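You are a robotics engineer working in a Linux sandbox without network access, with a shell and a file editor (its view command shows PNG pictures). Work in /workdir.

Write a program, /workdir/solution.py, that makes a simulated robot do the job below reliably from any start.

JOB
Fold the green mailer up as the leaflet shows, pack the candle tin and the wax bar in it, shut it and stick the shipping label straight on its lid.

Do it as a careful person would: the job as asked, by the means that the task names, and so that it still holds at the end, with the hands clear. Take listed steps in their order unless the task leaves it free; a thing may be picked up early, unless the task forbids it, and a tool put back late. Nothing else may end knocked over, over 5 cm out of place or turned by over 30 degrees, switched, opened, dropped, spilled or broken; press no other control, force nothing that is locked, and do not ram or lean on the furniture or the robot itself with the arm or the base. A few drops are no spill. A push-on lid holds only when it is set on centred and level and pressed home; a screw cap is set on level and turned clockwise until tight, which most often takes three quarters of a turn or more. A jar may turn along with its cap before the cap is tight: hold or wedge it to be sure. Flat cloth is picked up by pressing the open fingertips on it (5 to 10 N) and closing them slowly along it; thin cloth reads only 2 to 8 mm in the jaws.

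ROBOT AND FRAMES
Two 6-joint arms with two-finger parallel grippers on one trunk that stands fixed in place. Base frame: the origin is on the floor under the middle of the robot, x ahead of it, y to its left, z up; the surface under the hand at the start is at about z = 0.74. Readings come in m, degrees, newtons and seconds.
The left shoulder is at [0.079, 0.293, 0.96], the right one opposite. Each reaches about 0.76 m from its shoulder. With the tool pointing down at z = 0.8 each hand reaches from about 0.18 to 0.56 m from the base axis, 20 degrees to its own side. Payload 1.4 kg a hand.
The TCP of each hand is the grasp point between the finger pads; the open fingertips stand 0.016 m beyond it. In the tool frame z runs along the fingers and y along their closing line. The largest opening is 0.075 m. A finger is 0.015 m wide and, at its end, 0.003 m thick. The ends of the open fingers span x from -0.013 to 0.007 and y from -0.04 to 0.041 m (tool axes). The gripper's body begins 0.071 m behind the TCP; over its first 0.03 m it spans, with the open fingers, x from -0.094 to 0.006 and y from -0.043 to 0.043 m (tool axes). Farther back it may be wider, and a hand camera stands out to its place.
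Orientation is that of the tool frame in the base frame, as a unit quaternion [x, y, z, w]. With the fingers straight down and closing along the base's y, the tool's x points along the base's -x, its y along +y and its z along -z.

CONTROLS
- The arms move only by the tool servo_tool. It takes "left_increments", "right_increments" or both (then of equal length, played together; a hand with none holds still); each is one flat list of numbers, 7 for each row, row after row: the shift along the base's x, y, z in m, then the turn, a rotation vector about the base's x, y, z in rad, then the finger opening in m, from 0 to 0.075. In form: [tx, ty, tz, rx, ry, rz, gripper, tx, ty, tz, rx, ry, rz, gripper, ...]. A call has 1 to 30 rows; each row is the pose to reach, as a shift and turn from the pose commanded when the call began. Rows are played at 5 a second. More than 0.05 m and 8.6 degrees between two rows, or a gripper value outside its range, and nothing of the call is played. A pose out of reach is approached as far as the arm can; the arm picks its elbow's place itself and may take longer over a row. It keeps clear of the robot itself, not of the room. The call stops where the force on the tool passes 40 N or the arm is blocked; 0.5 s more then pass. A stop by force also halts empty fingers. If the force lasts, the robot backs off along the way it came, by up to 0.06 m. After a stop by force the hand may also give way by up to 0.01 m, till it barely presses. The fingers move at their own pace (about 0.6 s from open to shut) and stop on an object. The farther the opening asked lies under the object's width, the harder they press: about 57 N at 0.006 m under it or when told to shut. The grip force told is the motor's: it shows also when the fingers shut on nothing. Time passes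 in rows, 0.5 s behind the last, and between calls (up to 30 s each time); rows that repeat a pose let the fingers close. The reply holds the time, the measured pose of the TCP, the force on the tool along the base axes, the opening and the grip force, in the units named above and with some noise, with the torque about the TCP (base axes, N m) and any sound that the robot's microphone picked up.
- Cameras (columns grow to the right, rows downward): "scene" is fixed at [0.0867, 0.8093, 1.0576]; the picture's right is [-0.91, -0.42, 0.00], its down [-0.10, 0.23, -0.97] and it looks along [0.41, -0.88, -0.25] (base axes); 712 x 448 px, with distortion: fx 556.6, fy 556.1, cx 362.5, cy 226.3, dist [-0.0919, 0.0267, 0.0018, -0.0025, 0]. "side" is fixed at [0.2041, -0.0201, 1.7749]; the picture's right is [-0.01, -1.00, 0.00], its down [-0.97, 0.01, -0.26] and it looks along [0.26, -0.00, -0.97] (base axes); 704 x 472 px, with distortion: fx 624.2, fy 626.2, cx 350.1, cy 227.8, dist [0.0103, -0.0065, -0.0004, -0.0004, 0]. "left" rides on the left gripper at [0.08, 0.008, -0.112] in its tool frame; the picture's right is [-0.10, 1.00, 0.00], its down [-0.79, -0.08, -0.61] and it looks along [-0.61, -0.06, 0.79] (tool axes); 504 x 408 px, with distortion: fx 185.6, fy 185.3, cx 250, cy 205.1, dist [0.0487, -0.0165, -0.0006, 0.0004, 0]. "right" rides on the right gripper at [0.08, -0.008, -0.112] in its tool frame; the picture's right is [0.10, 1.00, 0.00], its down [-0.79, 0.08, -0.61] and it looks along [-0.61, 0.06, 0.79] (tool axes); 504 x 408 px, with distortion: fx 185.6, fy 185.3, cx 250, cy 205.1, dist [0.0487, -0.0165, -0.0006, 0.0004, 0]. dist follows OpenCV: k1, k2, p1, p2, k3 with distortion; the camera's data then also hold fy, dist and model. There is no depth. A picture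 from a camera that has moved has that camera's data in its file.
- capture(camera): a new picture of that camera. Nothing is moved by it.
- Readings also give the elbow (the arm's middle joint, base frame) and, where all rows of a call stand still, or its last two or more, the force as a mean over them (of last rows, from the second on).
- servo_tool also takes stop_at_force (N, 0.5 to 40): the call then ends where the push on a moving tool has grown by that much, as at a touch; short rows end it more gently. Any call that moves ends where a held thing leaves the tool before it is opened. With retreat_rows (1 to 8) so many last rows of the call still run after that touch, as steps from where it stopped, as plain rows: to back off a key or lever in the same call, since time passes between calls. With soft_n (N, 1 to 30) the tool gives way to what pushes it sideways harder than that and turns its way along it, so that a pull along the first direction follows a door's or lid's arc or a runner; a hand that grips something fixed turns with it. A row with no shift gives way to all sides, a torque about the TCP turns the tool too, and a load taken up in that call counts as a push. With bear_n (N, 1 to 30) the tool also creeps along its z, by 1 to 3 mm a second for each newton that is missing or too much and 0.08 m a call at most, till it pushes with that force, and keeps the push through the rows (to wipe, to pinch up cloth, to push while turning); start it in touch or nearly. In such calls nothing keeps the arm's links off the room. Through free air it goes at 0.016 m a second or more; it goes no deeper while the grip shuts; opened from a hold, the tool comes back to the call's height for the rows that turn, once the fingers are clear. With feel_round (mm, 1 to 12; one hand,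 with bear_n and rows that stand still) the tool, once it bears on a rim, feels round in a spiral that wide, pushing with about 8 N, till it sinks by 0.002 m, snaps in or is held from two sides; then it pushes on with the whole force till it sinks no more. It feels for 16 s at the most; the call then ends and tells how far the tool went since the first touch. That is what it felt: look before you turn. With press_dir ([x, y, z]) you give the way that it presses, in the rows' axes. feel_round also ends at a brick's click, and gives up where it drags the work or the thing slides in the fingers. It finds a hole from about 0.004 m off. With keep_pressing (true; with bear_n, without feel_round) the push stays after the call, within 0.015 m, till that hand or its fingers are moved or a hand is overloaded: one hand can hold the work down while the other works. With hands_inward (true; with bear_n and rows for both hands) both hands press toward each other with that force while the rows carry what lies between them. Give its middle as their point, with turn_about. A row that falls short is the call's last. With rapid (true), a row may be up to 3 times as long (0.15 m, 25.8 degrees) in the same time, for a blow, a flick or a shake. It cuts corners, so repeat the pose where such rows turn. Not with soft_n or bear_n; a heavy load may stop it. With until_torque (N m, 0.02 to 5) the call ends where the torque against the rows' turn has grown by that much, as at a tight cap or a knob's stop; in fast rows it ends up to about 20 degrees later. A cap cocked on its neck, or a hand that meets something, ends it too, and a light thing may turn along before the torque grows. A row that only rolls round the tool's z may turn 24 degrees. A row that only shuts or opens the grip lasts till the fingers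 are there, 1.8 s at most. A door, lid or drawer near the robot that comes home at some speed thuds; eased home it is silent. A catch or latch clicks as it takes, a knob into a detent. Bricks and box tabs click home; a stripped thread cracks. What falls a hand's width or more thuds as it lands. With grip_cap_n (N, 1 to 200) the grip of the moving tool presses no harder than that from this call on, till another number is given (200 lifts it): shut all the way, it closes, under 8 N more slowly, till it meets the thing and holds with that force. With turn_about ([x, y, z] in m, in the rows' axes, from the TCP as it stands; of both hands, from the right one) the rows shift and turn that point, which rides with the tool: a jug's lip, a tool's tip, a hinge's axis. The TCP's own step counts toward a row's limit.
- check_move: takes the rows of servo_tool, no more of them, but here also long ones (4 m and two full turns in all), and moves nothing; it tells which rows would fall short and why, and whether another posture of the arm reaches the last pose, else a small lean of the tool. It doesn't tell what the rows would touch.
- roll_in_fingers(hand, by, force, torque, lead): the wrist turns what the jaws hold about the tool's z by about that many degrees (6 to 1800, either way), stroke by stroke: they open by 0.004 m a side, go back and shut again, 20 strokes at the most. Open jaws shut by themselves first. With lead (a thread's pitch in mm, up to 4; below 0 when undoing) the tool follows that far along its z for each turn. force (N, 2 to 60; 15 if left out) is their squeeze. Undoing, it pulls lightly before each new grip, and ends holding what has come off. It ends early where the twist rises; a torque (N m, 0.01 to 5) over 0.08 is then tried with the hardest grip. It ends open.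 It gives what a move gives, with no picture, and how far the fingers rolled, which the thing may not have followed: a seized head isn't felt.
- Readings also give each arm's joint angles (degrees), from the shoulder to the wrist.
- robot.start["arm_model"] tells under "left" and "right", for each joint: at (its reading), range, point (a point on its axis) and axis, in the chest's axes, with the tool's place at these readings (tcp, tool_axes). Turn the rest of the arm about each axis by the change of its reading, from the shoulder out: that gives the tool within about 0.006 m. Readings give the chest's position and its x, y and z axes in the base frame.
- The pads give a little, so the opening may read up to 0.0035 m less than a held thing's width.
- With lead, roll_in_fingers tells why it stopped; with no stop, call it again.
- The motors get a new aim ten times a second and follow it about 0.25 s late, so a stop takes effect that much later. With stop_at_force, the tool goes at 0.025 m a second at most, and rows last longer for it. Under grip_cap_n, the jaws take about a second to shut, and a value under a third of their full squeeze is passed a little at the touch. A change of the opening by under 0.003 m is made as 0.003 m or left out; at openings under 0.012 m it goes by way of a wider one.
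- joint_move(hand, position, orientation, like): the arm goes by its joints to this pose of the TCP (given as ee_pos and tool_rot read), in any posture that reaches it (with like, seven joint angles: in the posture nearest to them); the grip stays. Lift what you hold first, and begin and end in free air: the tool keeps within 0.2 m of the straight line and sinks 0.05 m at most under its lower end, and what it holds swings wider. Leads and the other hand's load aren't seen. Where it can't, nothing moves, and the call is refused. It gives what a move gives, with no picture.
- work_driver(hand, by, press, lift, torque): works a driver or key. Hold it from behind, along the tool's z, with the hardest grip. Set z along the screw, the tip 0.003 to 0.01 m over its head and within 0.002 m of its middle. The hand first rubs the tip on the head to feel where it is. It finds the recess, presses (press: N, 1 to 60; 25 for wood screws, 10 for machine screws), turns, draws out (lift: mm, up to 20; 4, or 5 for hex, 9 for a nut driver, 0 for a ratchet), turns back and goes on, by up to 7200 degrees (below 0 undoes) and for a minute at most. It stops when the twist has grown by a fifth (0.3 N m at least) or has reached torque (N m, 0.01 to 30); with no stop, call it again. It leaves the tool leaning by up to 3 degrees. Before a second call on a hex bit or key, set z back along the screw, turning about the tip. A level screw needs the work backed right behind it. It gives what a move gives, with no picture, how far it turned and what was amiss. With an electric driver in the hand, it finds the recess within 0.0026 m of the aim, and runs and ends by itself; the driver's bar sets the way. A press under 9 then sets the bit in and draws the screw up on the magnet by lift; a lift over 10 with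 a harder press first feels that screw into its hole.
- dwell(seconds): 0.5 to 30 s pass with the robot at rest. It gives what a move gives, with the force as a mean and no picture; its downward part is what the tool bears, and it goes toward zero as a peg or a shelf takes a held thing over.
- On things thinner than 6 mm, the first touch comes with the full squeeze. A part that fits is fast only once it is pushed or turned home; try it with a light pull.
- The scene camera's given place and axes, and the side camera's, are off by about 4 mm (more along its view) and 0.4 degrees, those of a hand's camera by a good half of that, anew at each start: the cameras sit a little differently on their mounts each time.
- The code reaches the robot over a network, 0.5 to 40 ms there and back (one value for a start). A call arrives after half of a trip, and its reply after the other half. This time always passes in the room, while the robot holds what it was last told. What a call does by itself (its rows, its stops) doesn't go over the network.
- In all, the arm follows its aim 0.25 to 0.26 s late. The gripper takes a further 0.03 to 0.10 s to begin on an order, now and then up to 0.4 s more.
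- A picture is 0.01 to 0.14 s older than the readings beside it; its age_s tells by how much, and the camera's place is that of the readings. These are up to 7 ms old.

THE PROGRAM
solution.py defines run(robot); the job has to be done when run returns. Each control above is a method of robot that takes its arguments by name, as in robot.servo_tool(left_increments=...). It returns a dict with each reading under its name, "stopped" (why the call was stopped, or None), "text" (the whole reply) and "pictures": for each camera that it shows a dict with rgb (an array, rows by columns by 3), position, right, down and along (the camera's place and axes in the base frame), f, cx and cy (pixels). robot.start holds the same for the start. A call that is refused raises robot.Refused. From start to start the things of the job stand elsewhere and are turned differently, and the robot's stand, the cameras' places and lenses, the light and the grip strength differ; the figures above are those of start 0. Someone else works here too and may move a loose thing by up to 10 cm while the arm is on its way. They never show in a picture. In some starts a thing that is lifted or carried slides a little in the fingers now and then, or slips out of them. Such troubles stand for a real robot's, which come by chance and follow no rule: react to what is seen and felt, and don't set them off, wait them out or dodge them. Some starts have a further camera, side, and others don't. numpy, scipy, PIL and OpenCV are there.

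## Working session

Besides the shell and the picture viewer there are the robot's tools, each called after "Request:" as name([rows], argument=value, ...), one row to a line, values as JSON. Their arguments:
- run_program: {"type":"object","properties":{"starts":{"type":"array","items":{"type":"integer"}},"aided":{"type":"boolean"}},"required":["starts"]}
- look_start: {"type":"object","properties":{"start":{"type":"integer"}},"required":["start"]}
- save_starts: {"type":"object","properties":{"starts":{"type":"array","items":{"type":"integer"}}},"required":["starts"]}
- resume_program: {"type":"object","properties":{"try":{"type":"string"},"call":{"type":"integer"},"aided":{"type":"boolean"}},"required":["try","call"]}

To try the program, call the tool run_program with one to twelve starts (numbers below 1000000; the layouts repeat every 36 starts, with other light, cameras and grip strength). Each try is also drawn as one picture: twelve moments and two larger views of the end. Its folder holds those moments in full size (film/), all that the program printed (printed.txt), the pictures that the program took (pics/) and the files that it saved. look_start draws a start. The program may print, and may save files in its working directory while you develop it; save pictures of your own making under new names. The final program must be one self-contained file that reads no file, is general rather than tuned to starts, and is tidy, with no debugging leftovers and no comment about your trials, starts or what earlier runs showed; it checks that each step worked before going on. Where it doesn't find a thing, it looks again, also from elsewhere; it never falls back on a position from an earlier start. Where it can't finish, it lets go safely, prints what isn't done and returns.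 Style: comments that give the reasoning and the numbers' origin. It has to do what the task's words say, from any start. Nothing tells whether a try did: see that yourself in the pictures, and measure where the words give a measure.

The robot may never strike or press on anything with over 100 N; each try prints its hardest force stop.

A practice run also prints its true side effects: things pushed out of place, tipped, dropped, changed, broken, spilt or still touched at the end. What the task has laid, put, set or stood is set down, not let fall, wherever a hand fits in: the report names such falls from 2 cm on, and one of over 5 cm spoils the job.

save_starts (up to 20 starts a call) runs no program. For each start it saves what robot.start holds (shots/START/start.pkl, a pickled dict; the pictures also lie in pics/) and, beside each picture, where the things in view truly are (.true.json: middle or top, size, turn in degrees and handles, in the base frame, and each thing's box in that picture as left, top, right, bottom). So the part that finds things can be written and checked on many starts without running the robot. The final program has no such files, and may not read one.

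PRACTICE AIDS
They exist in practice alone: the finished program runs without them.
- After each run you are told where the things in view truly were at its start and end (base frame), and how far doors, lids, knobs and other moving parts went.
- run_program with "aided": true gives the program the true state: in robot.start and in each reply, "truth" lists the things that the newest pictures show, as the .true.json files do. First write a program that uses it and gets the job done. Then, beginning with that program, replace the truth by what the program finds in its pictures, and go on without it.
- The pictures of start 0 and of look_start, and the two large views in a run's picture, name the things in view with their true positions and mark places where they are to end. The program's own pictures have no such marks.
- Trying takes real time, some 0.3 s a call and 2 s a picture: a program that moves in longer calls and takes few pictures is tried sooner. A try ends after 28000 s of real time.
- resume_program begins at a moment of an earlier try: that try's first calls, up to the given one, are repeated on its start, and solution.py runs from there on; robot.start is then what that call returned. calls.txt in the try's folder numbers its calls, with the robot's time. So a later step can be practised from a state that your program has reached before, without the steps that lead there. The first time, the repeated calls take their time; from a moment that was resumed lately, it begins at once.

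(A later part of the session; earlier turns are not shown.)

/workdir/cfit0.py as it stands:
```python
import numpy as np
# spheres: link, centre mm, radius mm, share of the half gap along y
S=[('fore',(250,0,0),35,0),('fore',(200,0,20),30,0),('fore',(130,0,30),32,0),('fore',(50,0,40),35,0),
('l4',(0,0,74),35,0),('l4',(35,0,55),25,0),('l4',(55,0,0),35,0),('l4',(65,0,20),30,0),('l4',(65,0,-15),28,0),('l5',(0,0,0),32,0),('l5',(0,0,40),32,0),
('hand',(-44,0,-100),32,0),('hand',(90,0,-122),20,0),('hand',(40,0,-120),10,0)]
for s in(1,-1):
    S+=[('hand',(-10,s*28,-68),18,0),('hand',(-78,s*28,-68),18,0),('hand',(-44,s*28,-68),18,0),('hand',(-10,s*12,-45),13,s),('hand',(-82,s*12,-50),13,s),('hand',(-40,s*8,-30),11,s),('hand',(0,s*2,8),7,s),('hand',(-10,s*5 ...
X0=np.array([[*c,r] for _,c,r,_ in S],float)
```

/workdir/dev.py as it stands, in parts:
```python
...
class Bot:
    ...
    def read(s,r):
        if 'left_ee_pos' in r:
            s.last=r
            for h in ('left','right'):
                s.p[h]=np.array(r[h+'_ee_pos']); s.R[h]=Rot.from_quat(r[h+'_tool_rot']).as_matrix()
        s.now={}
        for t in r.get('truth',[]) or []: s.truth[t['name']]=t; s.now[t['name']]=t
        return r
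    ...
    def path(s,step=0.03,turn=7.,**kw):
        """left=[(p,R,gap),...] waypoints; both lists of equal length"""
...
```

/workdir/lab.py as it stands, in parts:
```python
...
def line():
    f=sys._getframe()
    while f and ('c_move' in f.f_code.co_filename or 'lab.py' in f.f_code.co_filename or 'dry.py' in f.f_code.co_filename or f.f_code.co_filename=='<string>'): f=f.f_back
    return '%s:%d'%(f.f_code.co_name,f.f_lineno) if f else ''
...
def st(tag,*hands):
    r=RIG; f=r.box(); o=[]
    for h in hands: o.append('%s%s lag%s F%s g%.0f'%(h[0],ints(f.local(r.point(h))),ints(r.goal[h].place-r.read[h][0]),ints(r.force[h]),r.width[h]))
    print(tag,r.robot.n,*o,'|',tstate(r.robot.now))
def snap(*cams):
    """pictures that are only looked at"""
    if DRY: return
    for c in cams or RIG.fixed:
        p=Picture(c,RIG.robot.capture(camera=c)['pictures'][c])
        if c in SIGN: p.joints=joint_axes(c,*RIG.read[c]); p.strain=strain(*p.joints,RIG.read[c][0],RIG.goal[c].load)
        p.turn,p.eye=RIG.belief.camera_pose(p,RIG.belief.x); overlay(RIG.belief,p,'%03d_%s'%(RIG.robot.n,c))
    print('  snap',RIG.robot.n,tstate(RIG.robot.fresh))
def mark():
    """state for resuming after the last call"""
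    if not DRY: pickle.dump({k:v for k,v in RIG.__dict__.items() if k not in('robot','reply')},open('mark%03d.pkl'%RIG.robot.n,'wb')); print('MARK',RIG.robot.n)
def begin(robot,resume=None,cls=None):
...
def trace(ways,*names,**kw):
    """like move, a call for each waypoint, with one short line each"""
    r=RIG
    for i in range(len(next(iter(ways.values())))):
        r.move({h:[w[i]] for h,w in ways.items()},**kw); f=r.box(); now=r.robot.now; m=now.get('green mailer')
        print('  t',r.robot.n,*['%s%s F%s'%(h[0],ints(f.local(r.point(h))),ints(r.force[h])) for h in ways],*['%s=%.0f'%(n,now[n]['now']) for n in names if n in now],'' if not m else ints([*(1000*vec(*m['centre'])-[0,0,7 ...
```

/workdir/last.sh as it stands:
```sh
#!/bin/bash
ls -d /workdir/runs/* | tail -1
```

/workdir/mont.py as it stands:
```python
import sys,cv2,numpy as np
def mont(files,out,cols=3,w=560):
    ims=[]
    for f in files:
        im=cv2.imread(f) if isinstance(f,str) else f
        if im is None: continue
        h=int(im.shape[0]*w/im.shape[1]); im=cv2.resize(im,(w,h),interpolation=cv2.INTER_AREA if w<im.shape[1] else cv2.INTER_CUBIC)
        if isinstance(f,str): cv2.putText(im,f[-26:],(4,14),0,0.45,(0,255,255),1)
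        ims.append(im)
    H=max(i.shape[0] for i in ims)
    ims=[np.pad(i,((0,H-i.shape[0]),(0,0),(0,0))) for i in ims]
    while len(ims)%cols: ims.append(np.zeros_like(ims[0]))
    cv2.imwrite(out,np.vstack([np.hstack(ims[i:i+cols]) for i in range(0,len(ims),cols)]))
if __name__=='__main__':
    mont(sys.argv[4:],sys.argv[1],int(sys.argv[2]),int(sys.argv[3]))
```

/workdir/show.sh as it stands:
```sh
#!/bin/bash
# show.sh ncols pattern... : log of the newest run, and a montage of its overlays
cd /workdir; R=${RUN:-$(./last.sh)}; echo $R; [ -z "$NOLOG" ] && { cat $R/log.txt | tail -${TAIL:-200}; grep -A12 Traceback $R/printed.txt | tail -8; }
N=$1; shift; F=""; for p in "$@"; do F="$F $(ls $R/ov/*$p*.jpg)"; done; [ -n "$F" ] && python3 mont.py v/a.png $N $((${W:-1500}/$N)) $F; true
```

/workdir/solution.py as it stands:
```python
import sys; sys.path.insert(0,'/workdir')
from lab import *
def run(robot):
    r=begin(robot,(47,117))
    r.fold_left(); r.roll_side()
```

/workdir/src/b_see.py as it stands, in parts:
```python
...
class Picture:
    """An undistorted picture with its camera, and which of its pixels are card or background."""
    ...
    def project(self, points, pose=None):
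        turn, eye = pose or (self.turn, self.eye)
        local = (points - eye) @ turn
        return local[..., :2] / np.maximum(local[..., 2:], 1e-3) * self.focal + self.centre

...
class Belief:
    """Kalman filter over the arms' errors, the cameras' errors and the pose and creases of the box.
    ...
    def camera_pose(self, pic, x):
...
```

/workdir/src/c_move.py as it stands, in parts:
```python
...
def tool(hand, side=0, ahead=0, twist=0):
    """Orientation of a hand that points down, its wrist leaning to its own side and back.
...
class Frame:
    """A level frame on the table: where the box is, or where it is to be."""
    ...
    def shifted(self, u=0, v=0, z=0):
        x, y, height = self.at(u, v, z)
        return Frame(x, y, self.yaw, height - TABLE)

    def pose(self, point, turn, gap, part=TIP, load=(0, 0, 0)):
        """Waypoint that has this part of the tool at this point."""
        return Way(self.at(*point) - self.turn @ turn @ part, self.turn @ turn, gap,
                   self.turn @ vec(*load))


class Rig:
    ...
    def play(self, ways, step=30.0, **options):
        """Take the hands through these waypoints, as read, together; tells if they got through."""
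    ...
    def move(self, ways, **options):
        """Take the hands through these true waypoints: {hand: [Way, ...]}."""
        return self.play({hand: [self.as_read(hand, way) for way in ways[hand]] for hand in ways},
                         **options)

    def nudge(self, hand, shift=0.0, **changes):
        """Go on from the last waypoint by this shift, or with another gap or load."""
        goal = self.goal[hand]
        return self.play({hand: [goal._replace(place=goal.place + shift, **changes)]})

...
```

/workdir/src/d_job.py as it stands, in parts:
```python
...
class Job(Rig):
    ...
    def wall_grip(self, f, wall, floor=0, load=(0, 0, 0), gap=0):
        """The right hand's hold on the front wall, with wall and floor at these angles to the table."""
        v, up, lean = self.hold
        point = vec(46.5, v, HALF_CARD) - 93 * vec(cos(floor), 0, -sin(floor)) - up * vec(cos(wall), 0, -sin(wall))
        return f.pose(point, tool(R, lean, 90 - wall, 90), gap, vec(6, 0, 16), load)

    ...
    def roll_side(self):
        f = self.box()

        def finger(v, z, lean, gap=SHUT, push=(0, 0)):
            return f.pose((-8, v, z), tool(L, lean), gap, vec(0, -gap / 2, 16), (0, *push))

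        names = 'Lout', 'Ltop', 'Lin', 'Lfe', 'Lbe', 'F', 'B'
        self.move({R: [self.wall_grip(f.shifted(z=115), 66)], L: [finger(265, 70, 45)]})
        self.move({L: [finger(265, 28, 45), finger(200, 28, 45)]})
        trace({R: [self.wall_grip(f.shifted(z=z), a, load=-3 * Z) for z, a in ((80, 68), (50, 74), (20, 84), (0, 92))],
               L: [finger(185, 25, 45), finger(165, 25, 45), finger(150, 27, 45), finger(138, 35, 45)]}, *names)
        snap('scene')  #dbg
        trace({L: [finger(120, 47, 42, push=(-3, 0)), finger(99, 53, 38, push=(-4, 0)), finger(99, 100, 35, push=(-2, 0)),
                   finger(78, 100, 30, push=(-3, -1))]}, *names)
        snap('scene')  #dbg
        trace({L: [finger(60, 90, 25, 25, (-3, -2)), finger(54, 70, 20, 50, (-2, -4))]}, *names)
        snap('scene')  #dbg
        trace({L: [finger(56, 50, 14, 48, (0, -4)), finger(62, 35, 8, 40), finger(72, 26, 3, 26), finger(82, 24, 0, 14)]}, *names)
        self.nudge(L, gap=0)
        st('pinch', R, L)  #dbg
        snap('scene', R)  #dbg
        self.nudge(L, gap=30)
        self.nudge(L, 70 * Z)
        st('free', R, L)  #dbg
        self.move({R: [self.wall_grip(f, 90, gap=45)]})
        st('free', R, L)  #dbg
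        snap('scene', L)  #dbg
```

```bash
cd /workdir && ./show.sh 4; R=$(./last.sh); python3 mont.py v/a.png 4 400 $(ls $R/ov/*scene.jpg | tail -8)
```

```text
/workdir/runs/050_start26
  see 122 follow:182 lescsi 592 F=91/91 B=50/49 Rfe=24/20 box(369 17 1 -0 0 0)/(380 12 0 0 0)
  t 124 l(-54 122 36) F(-5 -0 3) Lfe=20 Lbe=1 B=49 (382 12 0 0 0)
  t 125 l(-42 121 36) F(-5 -0 2) Lfe=35 Lbe=1 B=49 (383 12 0 0 -1)
  t 126 l(-29 118 36) F(-4 1 1) Lfe=51 Lbe=1 B=49 (384 12 0 0 -1)
  t 127 l(-18 110 36) F(-4 3 1) Lfe=68 Lbe=1 B=49 (384 12 0 0 -1)
  t 128 l(-14 100 36) F(-3 2 2) Lfe=85 Lbe=1 B=49 (384 12 0 0 -1)
  t 129 l(-14 88 36) F(-4 4 2) Lfe=108 Lbe=1 B=49 (383 12 0 0 -1)
  t 130 l(-19 78 35) F(-1 4 1) Lfe=133 Lbe=1 B=49 (382 12 0 0 -1)
  t 131 l(-27 68 34) F(2 2 1) Lfe=160 Lbe=1 B=49 (382 12 0 0 0)
  snap 132 Lfe=160 F=91 Rfe=20 B=49 (382 12 0 0 0)
  see 137 follow:182 lescsi 723 F=89/91 B=50/49 Lfe=78? Rfe=24/20 box(370 18 1 0 0 -0)/(382 12 0 0 0)
  t 139 l(71 122 18) F(5 0 -2) Lfe=81 Lbe=9 B=59 Lwing=1 (381 12 0 0 0)
  t 140 l(55 122 26) F(5 1 -4) Lfe=81 Lbe=21 B=68 Lwing=1 (380 12 0 0 0)
  t 141 l(44 119 33) F(5 1 -3) Lfe=81 Lbe=38 B=68 Lwing=1 (380 12 0 0 1)
  t 142 l(38 110 38) F(4 2 -2) Lfe=81 Lbe=60 B=64 Lwing=2 (380 12 -0 0 0)
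  t 143 l(35 100 42) F(4 2 -3) Lfe=81 Lbe=80 B=62 Lwing=2 (380 12 0 0 0)
  t 144 l(32 86 43) F(4 1 -2) Lfe=81 Lbe=102 B=52 Lwing=1 (380 12 -0 0 0)
  t 145 l(36 76 44) F(-3 2 3) Lfe=81 Lbe=117 B=46 Lwing=1 (380 12 -0 0 0)
  t 146 l(43 69 41) F(-4 2 2) Lfe=81 Lbe=129 B=41 Lwing=1 (380 12 -0 0 0)
  snap 147 Lbe=129 F=91 Rfe=20 Lfe=81 B=41 (380 12 -0 0 0)
  see 151 follow:182 lescsi 565 F=90/91 B=49/41 Lfe=78/81? Lbe=73/65 Rfe=24/20 box(369 20 -1 0 2 1)/(380 12 -0 0 0)
MARK 151
  t 154 r(-76 -55 103) F(-1 -1 2) l(-6 191 19) F(4 3 -2) Lout=14 Ltop=5 Lin=4 Lfe=81 Lbe=65 F=42 B=41 (356 -7 36 31 0)
  t 155 r(-72 -65 72) F(-4 -6 0) l(-7 172 19) F(4 4 -3) Lout=15 Ltop=10 Lin=10 Lfe=81 Lbe=65 F=69 B=40 (364 -21 20 12 -1)
  t 156 r(-53 -52 53) F(-3 -3 0) l(-10 155 23) F(3 2 -2) Lout=32 Ltop=10 Lin=9 Lfe=81 Lbe=65 F=83 B=40 (382 -6 8 4 -2)
  t 157 r(-45 -43 40) F(-3 -7 10) l(-10 143 31) F(-1 3 0) Lout=38 Ltop=12 Lin=11 Lfe=87 Lbe=65 F=92 B=41 (385 7 -0 0 -3)
  snap 158 Ltop=12 Lin=11 Lout=38 F=92 Rfe=20 Lfe=87 Lbe=65 Rout=3 Rtop=4 B=41 (385 7 -0 0 -3)
  t 159 l(-10 119 48) F(1 2 -2) Lout=63 Ltop=1 Lin=1 Lfe=88 Lbe=67 F=92 B=41 (385 7 -0 0 -3)
  t 160 l(-11 96 55) F(1 2 -3) Lout=86 Ltop=1 Lin=1 Lfe=89 Lbe=86 F=92 B=41 (385 7 -0 0 -3)
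  t 161 l(-5 96 100) F(1 1 -2) Lout=86 Ltop=3 Lin=2 Lfe=89 Lbe=86 F=92 B=41 (385 8 0 0 -3)
  t 162 l(-7 74 104) F(-3 2 2) Lout=90 Ltop=12 Lin=10 Lfe=90 Lbe=90 F=92 B=41 (385 8 -0 0 -3)
  snap 163 Lin=10 Ltop=12 F=92 Rfe=20 Lout=90 Lfe=90 Rout=3 Lbe=90 Rtop=4 B=41 (385 8 -0 0 -3)
  t 164 l(-9 64 89) F(-3 2 2) Lout=90 Ltop=36 Lin=14 Lfe=90 Lbe=90 F=92 B=41 (385 8 -0 0 -3)
  t 165 l(-11 71 63) F(-3 1 2) Lout=84 Ltop=75 Lin=13 Lfe=89 Lbe=85 F=92 B=41 (385 8 -0 0 -3)
  snap 166 Ltop=76 Lin=13 Lfe=89 Lout=84 F=92 Rfe=20 Lbe=84 Rout=3 Rtop=4 B=41 (385 8 -0 0 -3)
  t 167 l(-10 76 46) F(-3 1 6) Lout=82 Ltop=68 Lin=55 Lfe=89 Lbe=83 F=92 B=41 (385 8 -0 0 -3)
  t 168 l(-9 74 36) F(-5 0 4) Lout=85 Ltop=51 Lin=84 Lfe=89 Lbe=85 F=92 B=41 (385 8 -0 0 -3)
  t 169 l(-8 79 28) F(-4 1 1) Lout=88 Ltop=61 Lin=97 Lfe=89 Lbe=88 F=91 B=41 (385 8 -0 0 -3)
  t 170 l(-8 82 26) F(-4 2 2) Lout=90 Ltop=67 Lin=106 Lfe=89 Lbe=89 F=91 B=41 (385 8 -0 0 -3)
pinch 171 r(-47 -42 40) lag(2 1 1) F(-2 -1 9) g2 l(-8 86 26) lag(0 3 -2) F(-5 -1 1) g8 | Lfe=89 Lin=111 Lout=90 Ltop=69 F=91 Rfe=20 Lbe=89 Rout=2 B=41 Rtop=2 (384 9 -0 0 -3)
  snap 173 Lfe=89 Lin=111 Lout=90 Ltop=69 F=91 Rfe=20 Lbe=89 Rout=2 B=41 Rtop=2 (384 9 -0 0 -3)
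free 175 r(-47 -41 40) lag(2 0 1) F(-1 -1 8) g2 l(-5 86 91) lag(-2 3 3) F(1 -1 -2) g30 | Lin=58 F=92 Rfe=20 Ltop=40 Lfe=87 Lout=50 Lbe=65 Rout=2 Rtop=2 B=41 (384 9 0 0 -3)
free 176 r(-52 -42 38) lag(5 1 3) F(1 -0 -2) g45 l(-9 88 92) lag(1 1 3) F(1 0 -2) g30 | Lin=58 F=57 Rfe=20 Lfe=81 Ltop=40 Lout=49 Lbe=65 B=41 (390 9 4 5 -4)
  snap 178 Lin=58 F=57 Rfe=20 Lfe=81 Ltop=40 Lout=49 Lbe=65 B=41 (390 9 4 5 -4)
```

View /workdir/v/a.png

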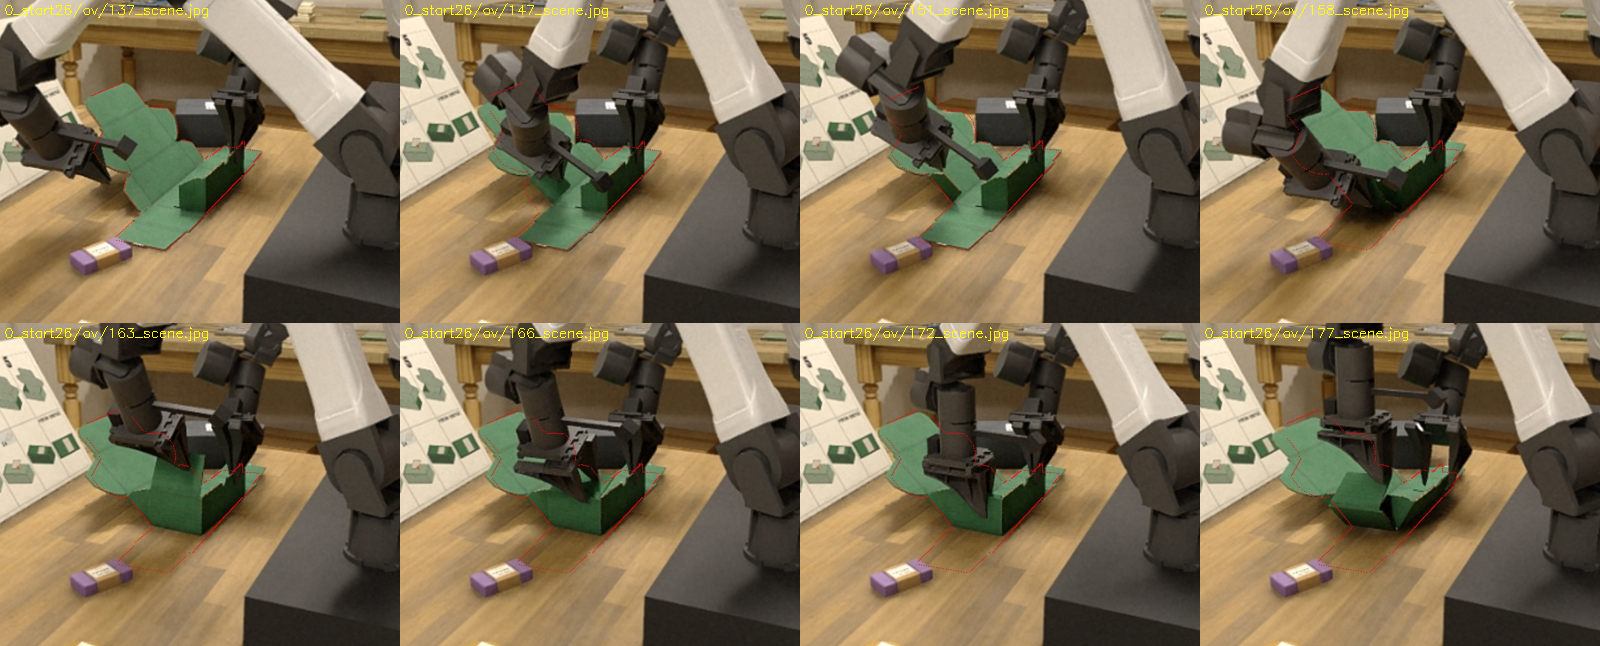

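```bash
cd /workdir
python3 - <<'E'
s=open('src/d_job.py').read()
a=s.index("        trace({R: [self.wall_grip(f.shifted(z=z)"); b=s.index("        self.nudge(L, gap=30)\n        self.nudge(L, 70")
s=s[:a]+'''        self.move({R: [self.wall_grip(f.shifted(z=z), a, load=-3 * Z) for z, a in ((80, 68), (50, 74), (20, 84), (0, 92))],
               L: [finger(185, 25, 45), finger(165, 25, 45), finger(150, 27, 45), finger(138, 35, 45)]})
        self.move({L: [finger(120, 47, 42), finger(99, 53, 38, push=(-2, 0)), finger(99, 100, 35, push=(-2, 0)),
                   finger(78, 100, 30, push=(-2, 0)), finger(60, 90, 25, 25, (-2, 0)), finger(50, 70, 20, 48, (-1, -1))]})
        mark()  #dbg
        trace({L: [finger(50, 52, 14, 48), finger(58, 38, 8, 40), finger(72, 32, 3, 26), finger(83, 32, 0, 14)]}, *names)
        self.play({L: [self.goal[L]._replace(gap=0)]}, grip_cap_n=10)
        st('pinch', R, L)  #dbg
        for load in (8, 14, 20):
            self.nudge(L, -3 * Z, load=-load * Z)
            st('down', L)  #dbg
        self.play({L: [self.goal[L]._replace(load=0 * Z)]}, grip_cap_n=200)
        st('pinch', R, L)  #dbg
'''+s[b:]
open('src/d_job.py','w').write(s)
E
sed -i 's/(47,117)/(50,151)/; s/r.fold_left(); //' solution.py; python3 dry.py 26
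```

```text
calls 16
```

Request:
resume_program(try="050_start26", call=151, aided=true)

```text
start 26: the program ran to its end; ended at 148 s after 18 calls; force stops 0; side effects: sp mailer front is still touched; picture: runs/051_start26/film.png
truly, at the start (base frame, m): green mailer middle [0.326, 0.017, 0.741], turned -88.0 degrees; candle tin middle [0.334, 0.46, 0.75], turned 85.0 degrees; green mailer inside top [0.33, 0.017, 0.743], turned -88.0 degrees; wax bar middle [0.411, 0.292, 0.749], turned -117.0 degrees; shipping label middle [0.444, -0.267, 0.815], turned -67.0 degrees; green mailer left inner wall middle [0.319, 0.211, 0.741], turned to -0.0 degrees (shut 90.0, open 0.0); green mailer right front ear middle [0.254, -0.096, 0.741], turned to -0.0 degrees (shut 90.0, open 0.0); green mailer left wall top middle [0.32, 0.177, 0.741], turned to -0.0 degrees (shut 90.0, open 0.0); green mailer right outer wall middle [0.331, -0.108, 0.741], turned to -0.0 degrees (shut 90.0, open 0.0); green mailer front wall middle [0.249, 0.014, 0.741], turned to 0.0 degrees (shut 90.0, open 0.0); green mailer right wall top middle [0.332, -0.143, 0.741], turned to -0.0 degrees (shut 90.0, open 0.0); green mailer left outer wall middle [0.322, 0.142, 0.741], turned to -0.0 degrees (shut 90.0, open 0.0); green mailer right inner wall middle [0.334, -0.177, 0.741], turned to -0.0 degrees (shut 90.0, open 0.0); green mailer right back ear middle [0.407, -0.09, 0.741], turned to 0.0 degrees (shut 90.0, open 0.0); green mailer left front ear middle [0.246, 0.124, 0.741], turned to -0.0 degrees (shut 90.0, open 0.0); green mailer left back ear middle [0.399, 0.13, 0.741], turned to 0.0 degrees (shut 90.0, open 0.0)
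truly, at the end (base frame, m): green mailer middle [0.39, 0.015, 0.745], turned -91.0 degrees; candle tin middle [0.334, 0.46, 0.75], turned 85.0 degrees; green mailer inside top [0.394, 0.015, 0.746], turned -91.0 degrees; wax bar middle [0.411, 0.292, 0.749], turned -117.0 degrees; shipping label middle [0.444, -0.268, 0.815], turned -67.0 degrees; green mailer left inner wall middle [0.396, 0.121, 0.814], turned to 61.9 degrees (shut 90.0, open 0.0); green mailer right front ear middle [0.332, -0.093, 0.777], turned to 20.0 degrees (shut 90.0, open 0.0); green mailer front wall middle [0.328, 0.016, 0.775], turned to 56.3 degrees (shut 90.0, open 0.0); green mailer left front ear middle [0.347, 0.109, 0.784], turned to 81.0 degrees (shut 90.0, open 0.0); green mailer left wall top middle [0.396, 0.148, 0.797], turned to 39.6 degrees (shut 90.0, open 0.0); green mailer left outer wall middle [0.393, 0.128, 0.769], turned to 50.6 degrees (shut 90.0, open 0.0); green mailer right outer wall middle [0.387, -0.11, 0.745], turned to 0.3 degrees (shut 90.0, open 0.0); green mailer left back ear middle [0.451, 0.112, 0.774], turned to 64.7 degrees (shut 90.0, open 0.0); green mailer right wall top middle [0.387, -0.145, 0.745], turned to 0.9 degrees (shut 90.0, open 0.0); green mailer right back ear middle [0.458, -0.096, 0.759], turned to 0.1 degrees (shut 90.0, open 0.0); green mailer back wall middle [0.461, 0.014, 0.76], turned to 40.4 degrees (shut 90.0, open 0.0)
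truly, parts that move: green mailer left inner wall turns from 90 (shut) to 0 (open) degrees: -0 at the start, -0 to 110 on the way, 61.9 at the end; green mailer right front ear turns from 90 (shut) to 0 (open) degrees: -0 at the start, -0 to 20.2 on the way, 20 at the end; green mailer left wall top turns from 90 (shut) to 0 (open) degrees: -0 at the start, -0 to 77.3 on the way, 39.6 at the end; green mailer right outer wall turns from 90 (shut) to 0 (open) degrees: -0 at the start, -0 to 2.9 on the way, 0.3 at the end; green mailer front wall turns from 90 (shut) to 0 (open) degrees: 0 at the start, 0 to 92.4 on the way, 56.3 at the end; green mailer right wall top turns from 90 (shut) to 0 (open) degrees: -0 at the start, -0 to 4.6 on the way, 0.9 at the end; green mailer left outer wall turns from 90 (shut) to 0 (open) degrees: -0 at the start, -8.8 to 90.4 on the way, 50.6 at the end; green mailer right inner wall turns from 90 (shut) to 0 (open) degrees: -0 at the start, -0.1 to -0 on the way, -0 at the end
```

```bash
cd /workdir && ./show.sh 4
```

```text
/workdir/runs/051_start26
MARK 155
  t 156 l(-14 62 65) F(1 5 29) Lout=90 Ltop=61 Lin=13 Lfe=90 Lbe=90 F=92 B=40 (386 5 -0 0 -3)
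  t 157 l(-9 71 39) F(-2 1 4) Lout=89 Ltop=74 Lin=58 Lfe=89 Lbe=89 F=91 B=40 (386 5 -0 0 -3)
  t 158 l(-9 78 33) F(-3 0 3) Lout=88 Ltop=77 Lin=80 Lfe=89 Lbe=88 F=91 B=40 (386 5 -0 0 -3)
  t 159 l(-9 81 33) F(-4 1 0) Lout=89 Ltop=73 Lin=99 Lfe=89 Lbe=89 F=91 B=40 (386 6 0 0 -3)
pinch 160 r(-46 -44 40) lag(1 3 0) F(-2 -2 6) g2 l(-9 82 33) lag(1 7 -2) F(-2 -2 1) g12 | Lfe=89 Lin=105 Ltop=71 Lout=90 F=91 Rfe=20 Lbe=89 Rout=3 Rtop=3 B=40 (385 6 -0 0 -3)
down 161 l(-9 81 31) lag(2 7 -1) F(1 -5 14) g12 | Lfe=89 Lin=105 Lout=90 Ltop=71 F=91 Rfe=20 Lbe=89 Rout=3 Rtop=3 B=40 (385 6 -0 0 -3)
down 162 l(-9 81 26) lag(2 7 2) F(-0 -4 17) g12 | Lfe=89 Lin=105 Lout=90 Ltop=71 F=91 Rfe=20 Lbe=89 Rout=3 B=40 Rtop=3 (385 6 -0 0 -3)
down 163 l(-11 80 16) lag(4 7 10) F(0 -3 12) g12 | Lfe=89 Lout=90 Lin=107 Ltop=70 F=91 Rfe=20 Lbe=89 Rout=3 B=40 Rtop=3 (385 6 -0 0 -3)
pinch 164 r(-42 -39 42) lag(-2 -1 -2) F(0 1 4) g2 l(-12 90 19) lag(4 1 4) F(-1 -2 -0) g8 | Lfe=89 Lout=90 Lin=110 Ltop=70 F=91 Rfe=20 Lbe=89 B=40 (386 14 2 1 -1)
free 166 r(-43 -40 42) lag(-2 -1 -1) F(-0 -1 6) g2 l(-4 88 88) lag(-3 2 5) F(0 -0 -1) g30 | Lin=63 F=91 Ltop=40 Rfe=20 Lfe=87 Lout=54 Lbe=66 B=40 (386 14 2 1 0)
free 167 r(-51 -43 39) lag(4 2 2) F(4 1 -1) g46 l(-7 90 89) lag(-0 0 4) F(0 -0 -2) g30 | Lin=62 Rfe=20 F=56 Lfe=81 Ltop=40 Lout=51 Lbe=65 B=40 (389 15 4 4 -1)
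  snap 169 Lin=62 Rfe=20 F=56 Lfe=81 Ltop=40 Lout=51 Lbe=65 B=40 (390 15 4 4 -1)
```

```bash
cd /workdir; python3 - <<'E'
import pickle,lab,cv2,numpy as np
from lab import *
before,P,_=pickle.load(open('runs/043_start26/ov/032.pkl','rb'))
B=Belief(); B.x,B.cov,B.posture=pickle.loads(before)
out=[]
for cam,rgb,focal,centre,read,joints,strain_ in P:
    p=Picture.__new__(Picture); p.camera,p.rgb,p.focal,p.centre,p.read,p.joints,p.strain=cam,rgb,focal,centre,read,joints,strain_
    p.turn,p.eye=B.camera_pose(p,B.x); f=Frame(B['x'],B['y'],B['yaw']); s=SIGN[cam]
    u,v=np.meshgrid(np.arange(60,-60,-0.2),np.arange(60,240,0.2),indexing='ij')
    pts=f.origin+np.stack([u,s*v,0*u+3],-1)@f.turn.T; px=p.project(pts).astype(np.float32)
    im=cv2.remap(rgb[:,:,::-1].copy(),px[...,0],px[...,1],cv2.INTER_CUBIC)
    for vv in range(60,240,10): cv2.line(im,((vv-60)*5,0),((vv-60)*5,12),(0,0,255)); cv2.putText(im,str(vv),((vv-60)*5-8,24),0,.35,(0,255,255))
    out.append(im)
cv2.imwrite('v/a.png',np.hstack([o[:450] for o in out]))
E
```

```text
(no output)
```

View /workdir/v/a.png

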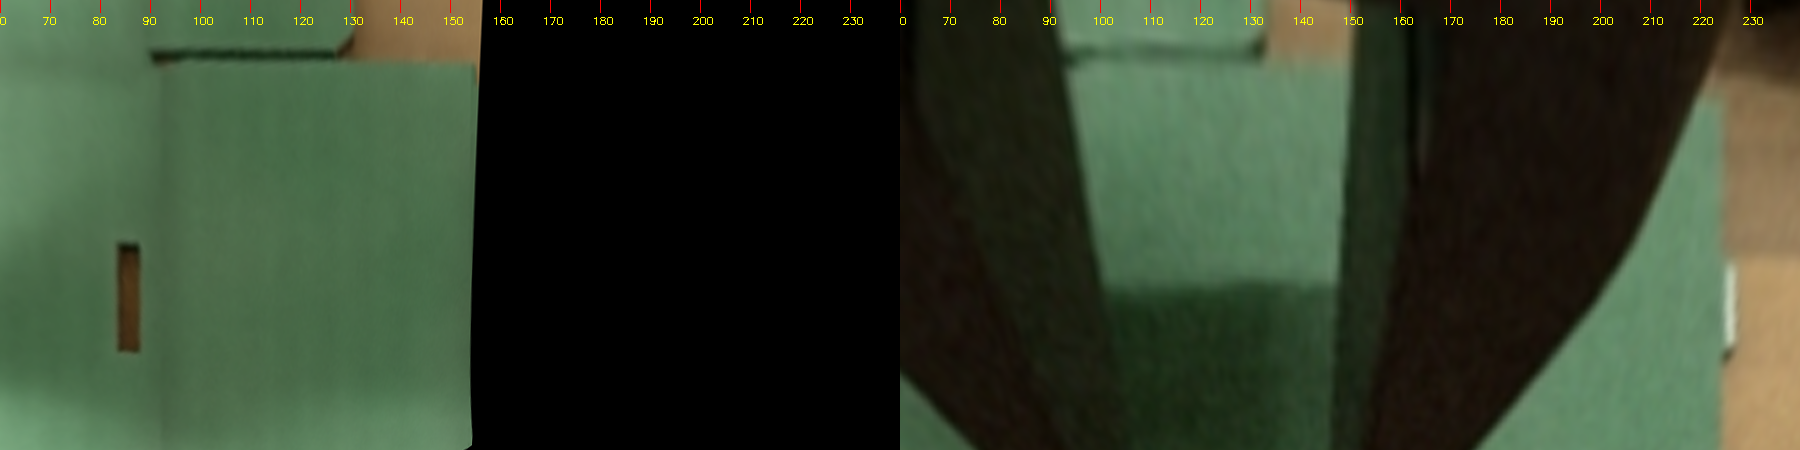

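```bash
cd /workdir && cat > solution.py <<'E'
import sys; sys.path.insert(0,'/workdir')
from lab import *
def run(robot):
    r=begin(robot,(51,155)); f=r.box()
    def finger(v, z, lean, gap=SHUT, push=(0, 0)):
        return f.pose((-4, v, z), tool(L, lean), gap, vec(0, -gap / 2, 16), (0, *push))
    names = 'Lout', 'Ltop', 'Lin', 'F', 'B'
    r.move({R:[r.wall_grip(f,83,load=-3*Z)]})
    trace({L: [finger(48,60,16,50),finger(48, 50, 14, 50), finger(54, 40, 8, 44), finger(64,36,4,32),finger(74, 36, 2, 23), finger(80, 36, 0, 16),finger(82,32,0,12),finger(83,28,0,9,(0,-8)),finger(84,24,0,5,(0,-15)),finger(84,24,0,0,(0,-25))]}, *names)
    st('p',L); snap(R)
    trace({L: [finger(84,24,-6,0,(0,-20)),finger(84,24,8,0,(0,-20)),finger(84,24,0,0)]}, *names)
    r.nudge(L,gap=30); st('free',L)
    snap(L,R)
E
python3 dry.py 26
```

```text
calls 15
```

Request:
resume_program(try="051_start26", call=155, aided=true)

```text
start 26: the program ran to its end; ended at 152 s after 18 calls; force stops 4, the hardest at 57 N; side effects: sp mailer front is still touched; picture: runs/052_start26/film.png
truly, at the start (base frame, m): green mailer middle [0.326, 0.017, 0.741], turned -88.0 degrees; candle tin middle [0.334, 0.46, 0.75], turned 85.0 degrees; green mailer inside top [0.33, 0.017, 0.743], turned -88.0 degrees; wax bar middle [0.411, 0.292, 0.749], turned -117.0 degrees; shipping label middle [0.444, -0.267, 0.815], turned -67.0 degrees; green mailer left inner wall middle [0.319, 0.211, 0.741], turned to -0.0 degrees (shut 90.0, open 0.0); green mailer right front ear middle [0.254, -0.096, 0.741], turned to -0.0 degrees (shut 90.0, open 0.0); green mailer left wall top middle [0.32, 0.177, 0.741], turned to -0.0 degrees (shut 90.0, open 0.0); green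 mailer right outer wall middle [0.331, -0.108, 0.741], turned to -0.0 degrees (shut 90.0, open 0.0); green mailer front wall middle [0.249, 0.014, 0.741], turned to 0.0 degrees (shut 90.0, open 0.0); green mailer right wall top middle [0.332, -0.143, 0.741], turned to -0.0 degrees (shut 90.0, open 0.0); green mailer left outer wall middle [0.322, 0.142, 0.741], turned to -0.0 degrees (shut 90.0, open 0.0); green mailer right inner wall middle [0.334, -0.177, 0.741], turned to -0.0 degrees (shut 90.0, open 0.0); green mailer right back ear middle [0.407, -0.09, 0.741], turned to 0.0 degrees (shut 90.0, open 0.0); green mailer left front ear middle [0.246, 0.124, 0.741], turned to -0.0 degrees (shut 90.0, open 0.0); green mailer left back ear middle [0.399, 0.13, 0.741], turned to 0.0 degrees (shut 90.0, open 0.0)
truly, at the end (base frame, m): green mailer middle [0.386, 0.007, 0.744], turned -93.0 degrees; candle tin middle [0.334, 0.46, 0.75], turned 85.0 degrees; green mailer inside top [0.39, 0.007, 0.746], turned -93.0 degrees; wax bar middle [0.411, 0.292, 0.749], turned -117.0 degrees; shipping label middle [0.444, -0.268, 0.815], turned -67.0 degrees; green mailer left front ear middle [0.361, 0.099, 0.773], turned to 89.3 degrees (shut 90.0, open 0.0); green mailer left outer wall middle [0.39, 0.101, 0.774], turned to 89.6 degrees (shut 90.0, open 0.0); green mailer left inner wall middle [0.39, 0.094, 0.776], turned to 99.2 degrees (shut 90.0, open 0.0); green mailer left wall top middle [0.39, 0.098, 0.806], turned to 80.0 degrees (shut 90.0, open 0.0); green mailer front wall middle [0.336, 0.01, 0.774], turned to 85.2 degrees (shut 90.0, open 0.0); green mailer right front ear middle [0.337, -0.099, 0.776], turned to 20.0 degrees (shut 90.0, open 0.0);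 green mailer left back ear middle [0.447, 0.094, 0.779], turned to 89.1 degrees (shut 90.0, open 0.0); green mailer right outer wall middle [0.379, -0.118, 0.746], turned to -1.1 degrees (shut 90.0, open 0.0); green mailer back wall middle [0.456, 0.003, 0.766], turned to 39.7 degrees (shut 90.0, open 0.0); green mailer right wall top middle [0.377, -0.153, 0.746], turned to 0.7 degrees (shut 90.0, open 0.0); green mailer right back ear middle [0.449, -0.107, 0.767], turned to 0.1 degrees (shut 90.0, open 0.0)
truly, parts that move: green mailer left inner wall turns from 90 (shut) to 0 (open) degrees: -0 at the start, -0 to 110.5 on the way, 99.2 at the end; green mailer right front ear turns from 90 (shut) to 0 (open) degrees: -0 at the start, -0 to 20.2 on the way, 20 at the end; green mailer left wall top turns from 90 (shut) to 0 (open) degrees: -0 at the start, -0 to 85.3 on the way, 80 at the end; green mailer right outer wall turns from 90 (shut) to 0 (open) degrees: -0 at the start, -1.2 to 2.9 on the way, -1.1 at the end; green mailer front wall turns from 90 (shut) to 0 (open) degrees: 0 at the start, 0 to 91.9 on the way, 85.2 at the end; green mailer right wall top turns from 90 (shut) to 0 (open) degrees: -0 at the start, -0 to 4.6 on the way, 0.7 at the end; green mailer left outer wall turns from 90 (shut) to 0 (open) degrees: -0 at the start, -8.8 to 90.3 on the way, 89.6 at the end; green mailer right inner wall turns from 90 (shut) to 0 (open) degrees: -0 at the start, -0 to -0 on the way, -0 at the end
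```

```bash
cd /workdir && ./show.sh 3 right left
```

```text
/workdir/runs/052_start26
  t 157 l(-8 67 57) F(-5 2 2) Lout=84 Ltop=84 Lin=12 F=83 B=40 (386 5 -0 0 -3)
  t 158 l(-8 69 48) F(-5 2 5) Lout=84 Ltop=81 Lin=29 F=83 B=40 (386 5 -0 0 -3)
  t 159 l(-7 71 41) F(-3 0 3) Lout=84 Ltop=68 Lin=60 F=83 B=40 (386 5 -0 0 -3)
  t 160 l(-6 74 38) F(-5 0 2) Lout=87 Ltop=79 Lin=62 F=83 B=40 (386 5 -0 0 -3)
  t 161 l(-6 77 38) F(-3 0 2) Lout=88 Ltop=85 Lin=68 F=83 B=40 (386 6 -0 0 -3)
  STOP 162 run:9 stopped in row 1 (left hand): the held thing left the tool; the commanded pose is now the measured one
  t 162 l(-6 79 38) F(-2 2 2) Lout=89 Ltop=81 Lin=87 F=83 B=40 (386 6 -0 0 -3)
  t 163 l(-6 81 37) F(-2 0 8) Lout=89 Ltop=81 Lin=87 F=83 B=40 (386 6 -0 0 -3)
  t 164 l(-9 82 34) F(-1 0 28) Lout=89 Ltop=81 Lin=87 F=83 B=40 (386 6 -0 0 -3)
  STOP 165 run:9 stopped in row 1 (left hand): the force on the tool passed its limit at 43 N (the readings are from after the 
  t 165 l(-7 79 36) F(-2 3 16) Lout=90 Ltop=76 Lin=95 F=83 B=40 (386 6 -0 0 -3)
  STOP 166 run:9 stopped in row 2 (left hand): the force on the tool passed its limit at 57 N (the readings are from after the 
  t 166 l(-7 81 36) F(4 -3 17) Lout=90 Ltop=70 Lin=110 F=83 B=40 (386 6 0 0 -3)
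p 166 l(-7 81 36) lag(0 0 0) F(4 -3 17) g9 | Ltop=70 Lin=110 Lfe=89 Lout=90 F=83 Rfe=20 Lbe=89 B=40 (386 6 0 0 -3)
  snap 167 Ltop=70 Lin=110 Lfe=89 Lout=90 F=83 Rfe=20 Lbe=89 B=40 (386 6 0 0 -3)
  STOP 168 run:11 stopped in row 2 (left hand): the force on the tool passed its limit at 55 N (the readings are from after the 
  t 168 l(-8 81 36) F(7 -2 16) Lout=90 Ltop=75 Lin=106 F=83 B=40 (386 6 0 0 -3)
  STOP 169 run:11 stopped in row 2 (left hand): the force on the tool passed its limit at 57 N (the readings are from after the 
  t 169 l(-6 82 35) F(-3 0 11) Lout=90 Ltop=79 Lin=102 F=84 B=40 (386 6 2 1 -3)
  EXTRA 170 run:11 {'heard': 'click'}
  t 170 l(-8 84 32) F(-2 1 27) Lout=90 Ltop=80 Lin=100 F=84 B=40 (386 6 2 1 -3)
free 171 l(-8 86 21) lag(4 -2 3) F(-0 -0 2) g30 | Lfe=89 Lout=90 Lin=99 Ltop=80 F=85 Rfe=20 Lbe=89 B=40 (386 7 2 2 -3)
  snap 173 Lfe=89 Lout=90 Lin=99 Ltop=80 F=85 Rfe=20 Lbe=89 B=40 (386 7 2 2 -3)
```

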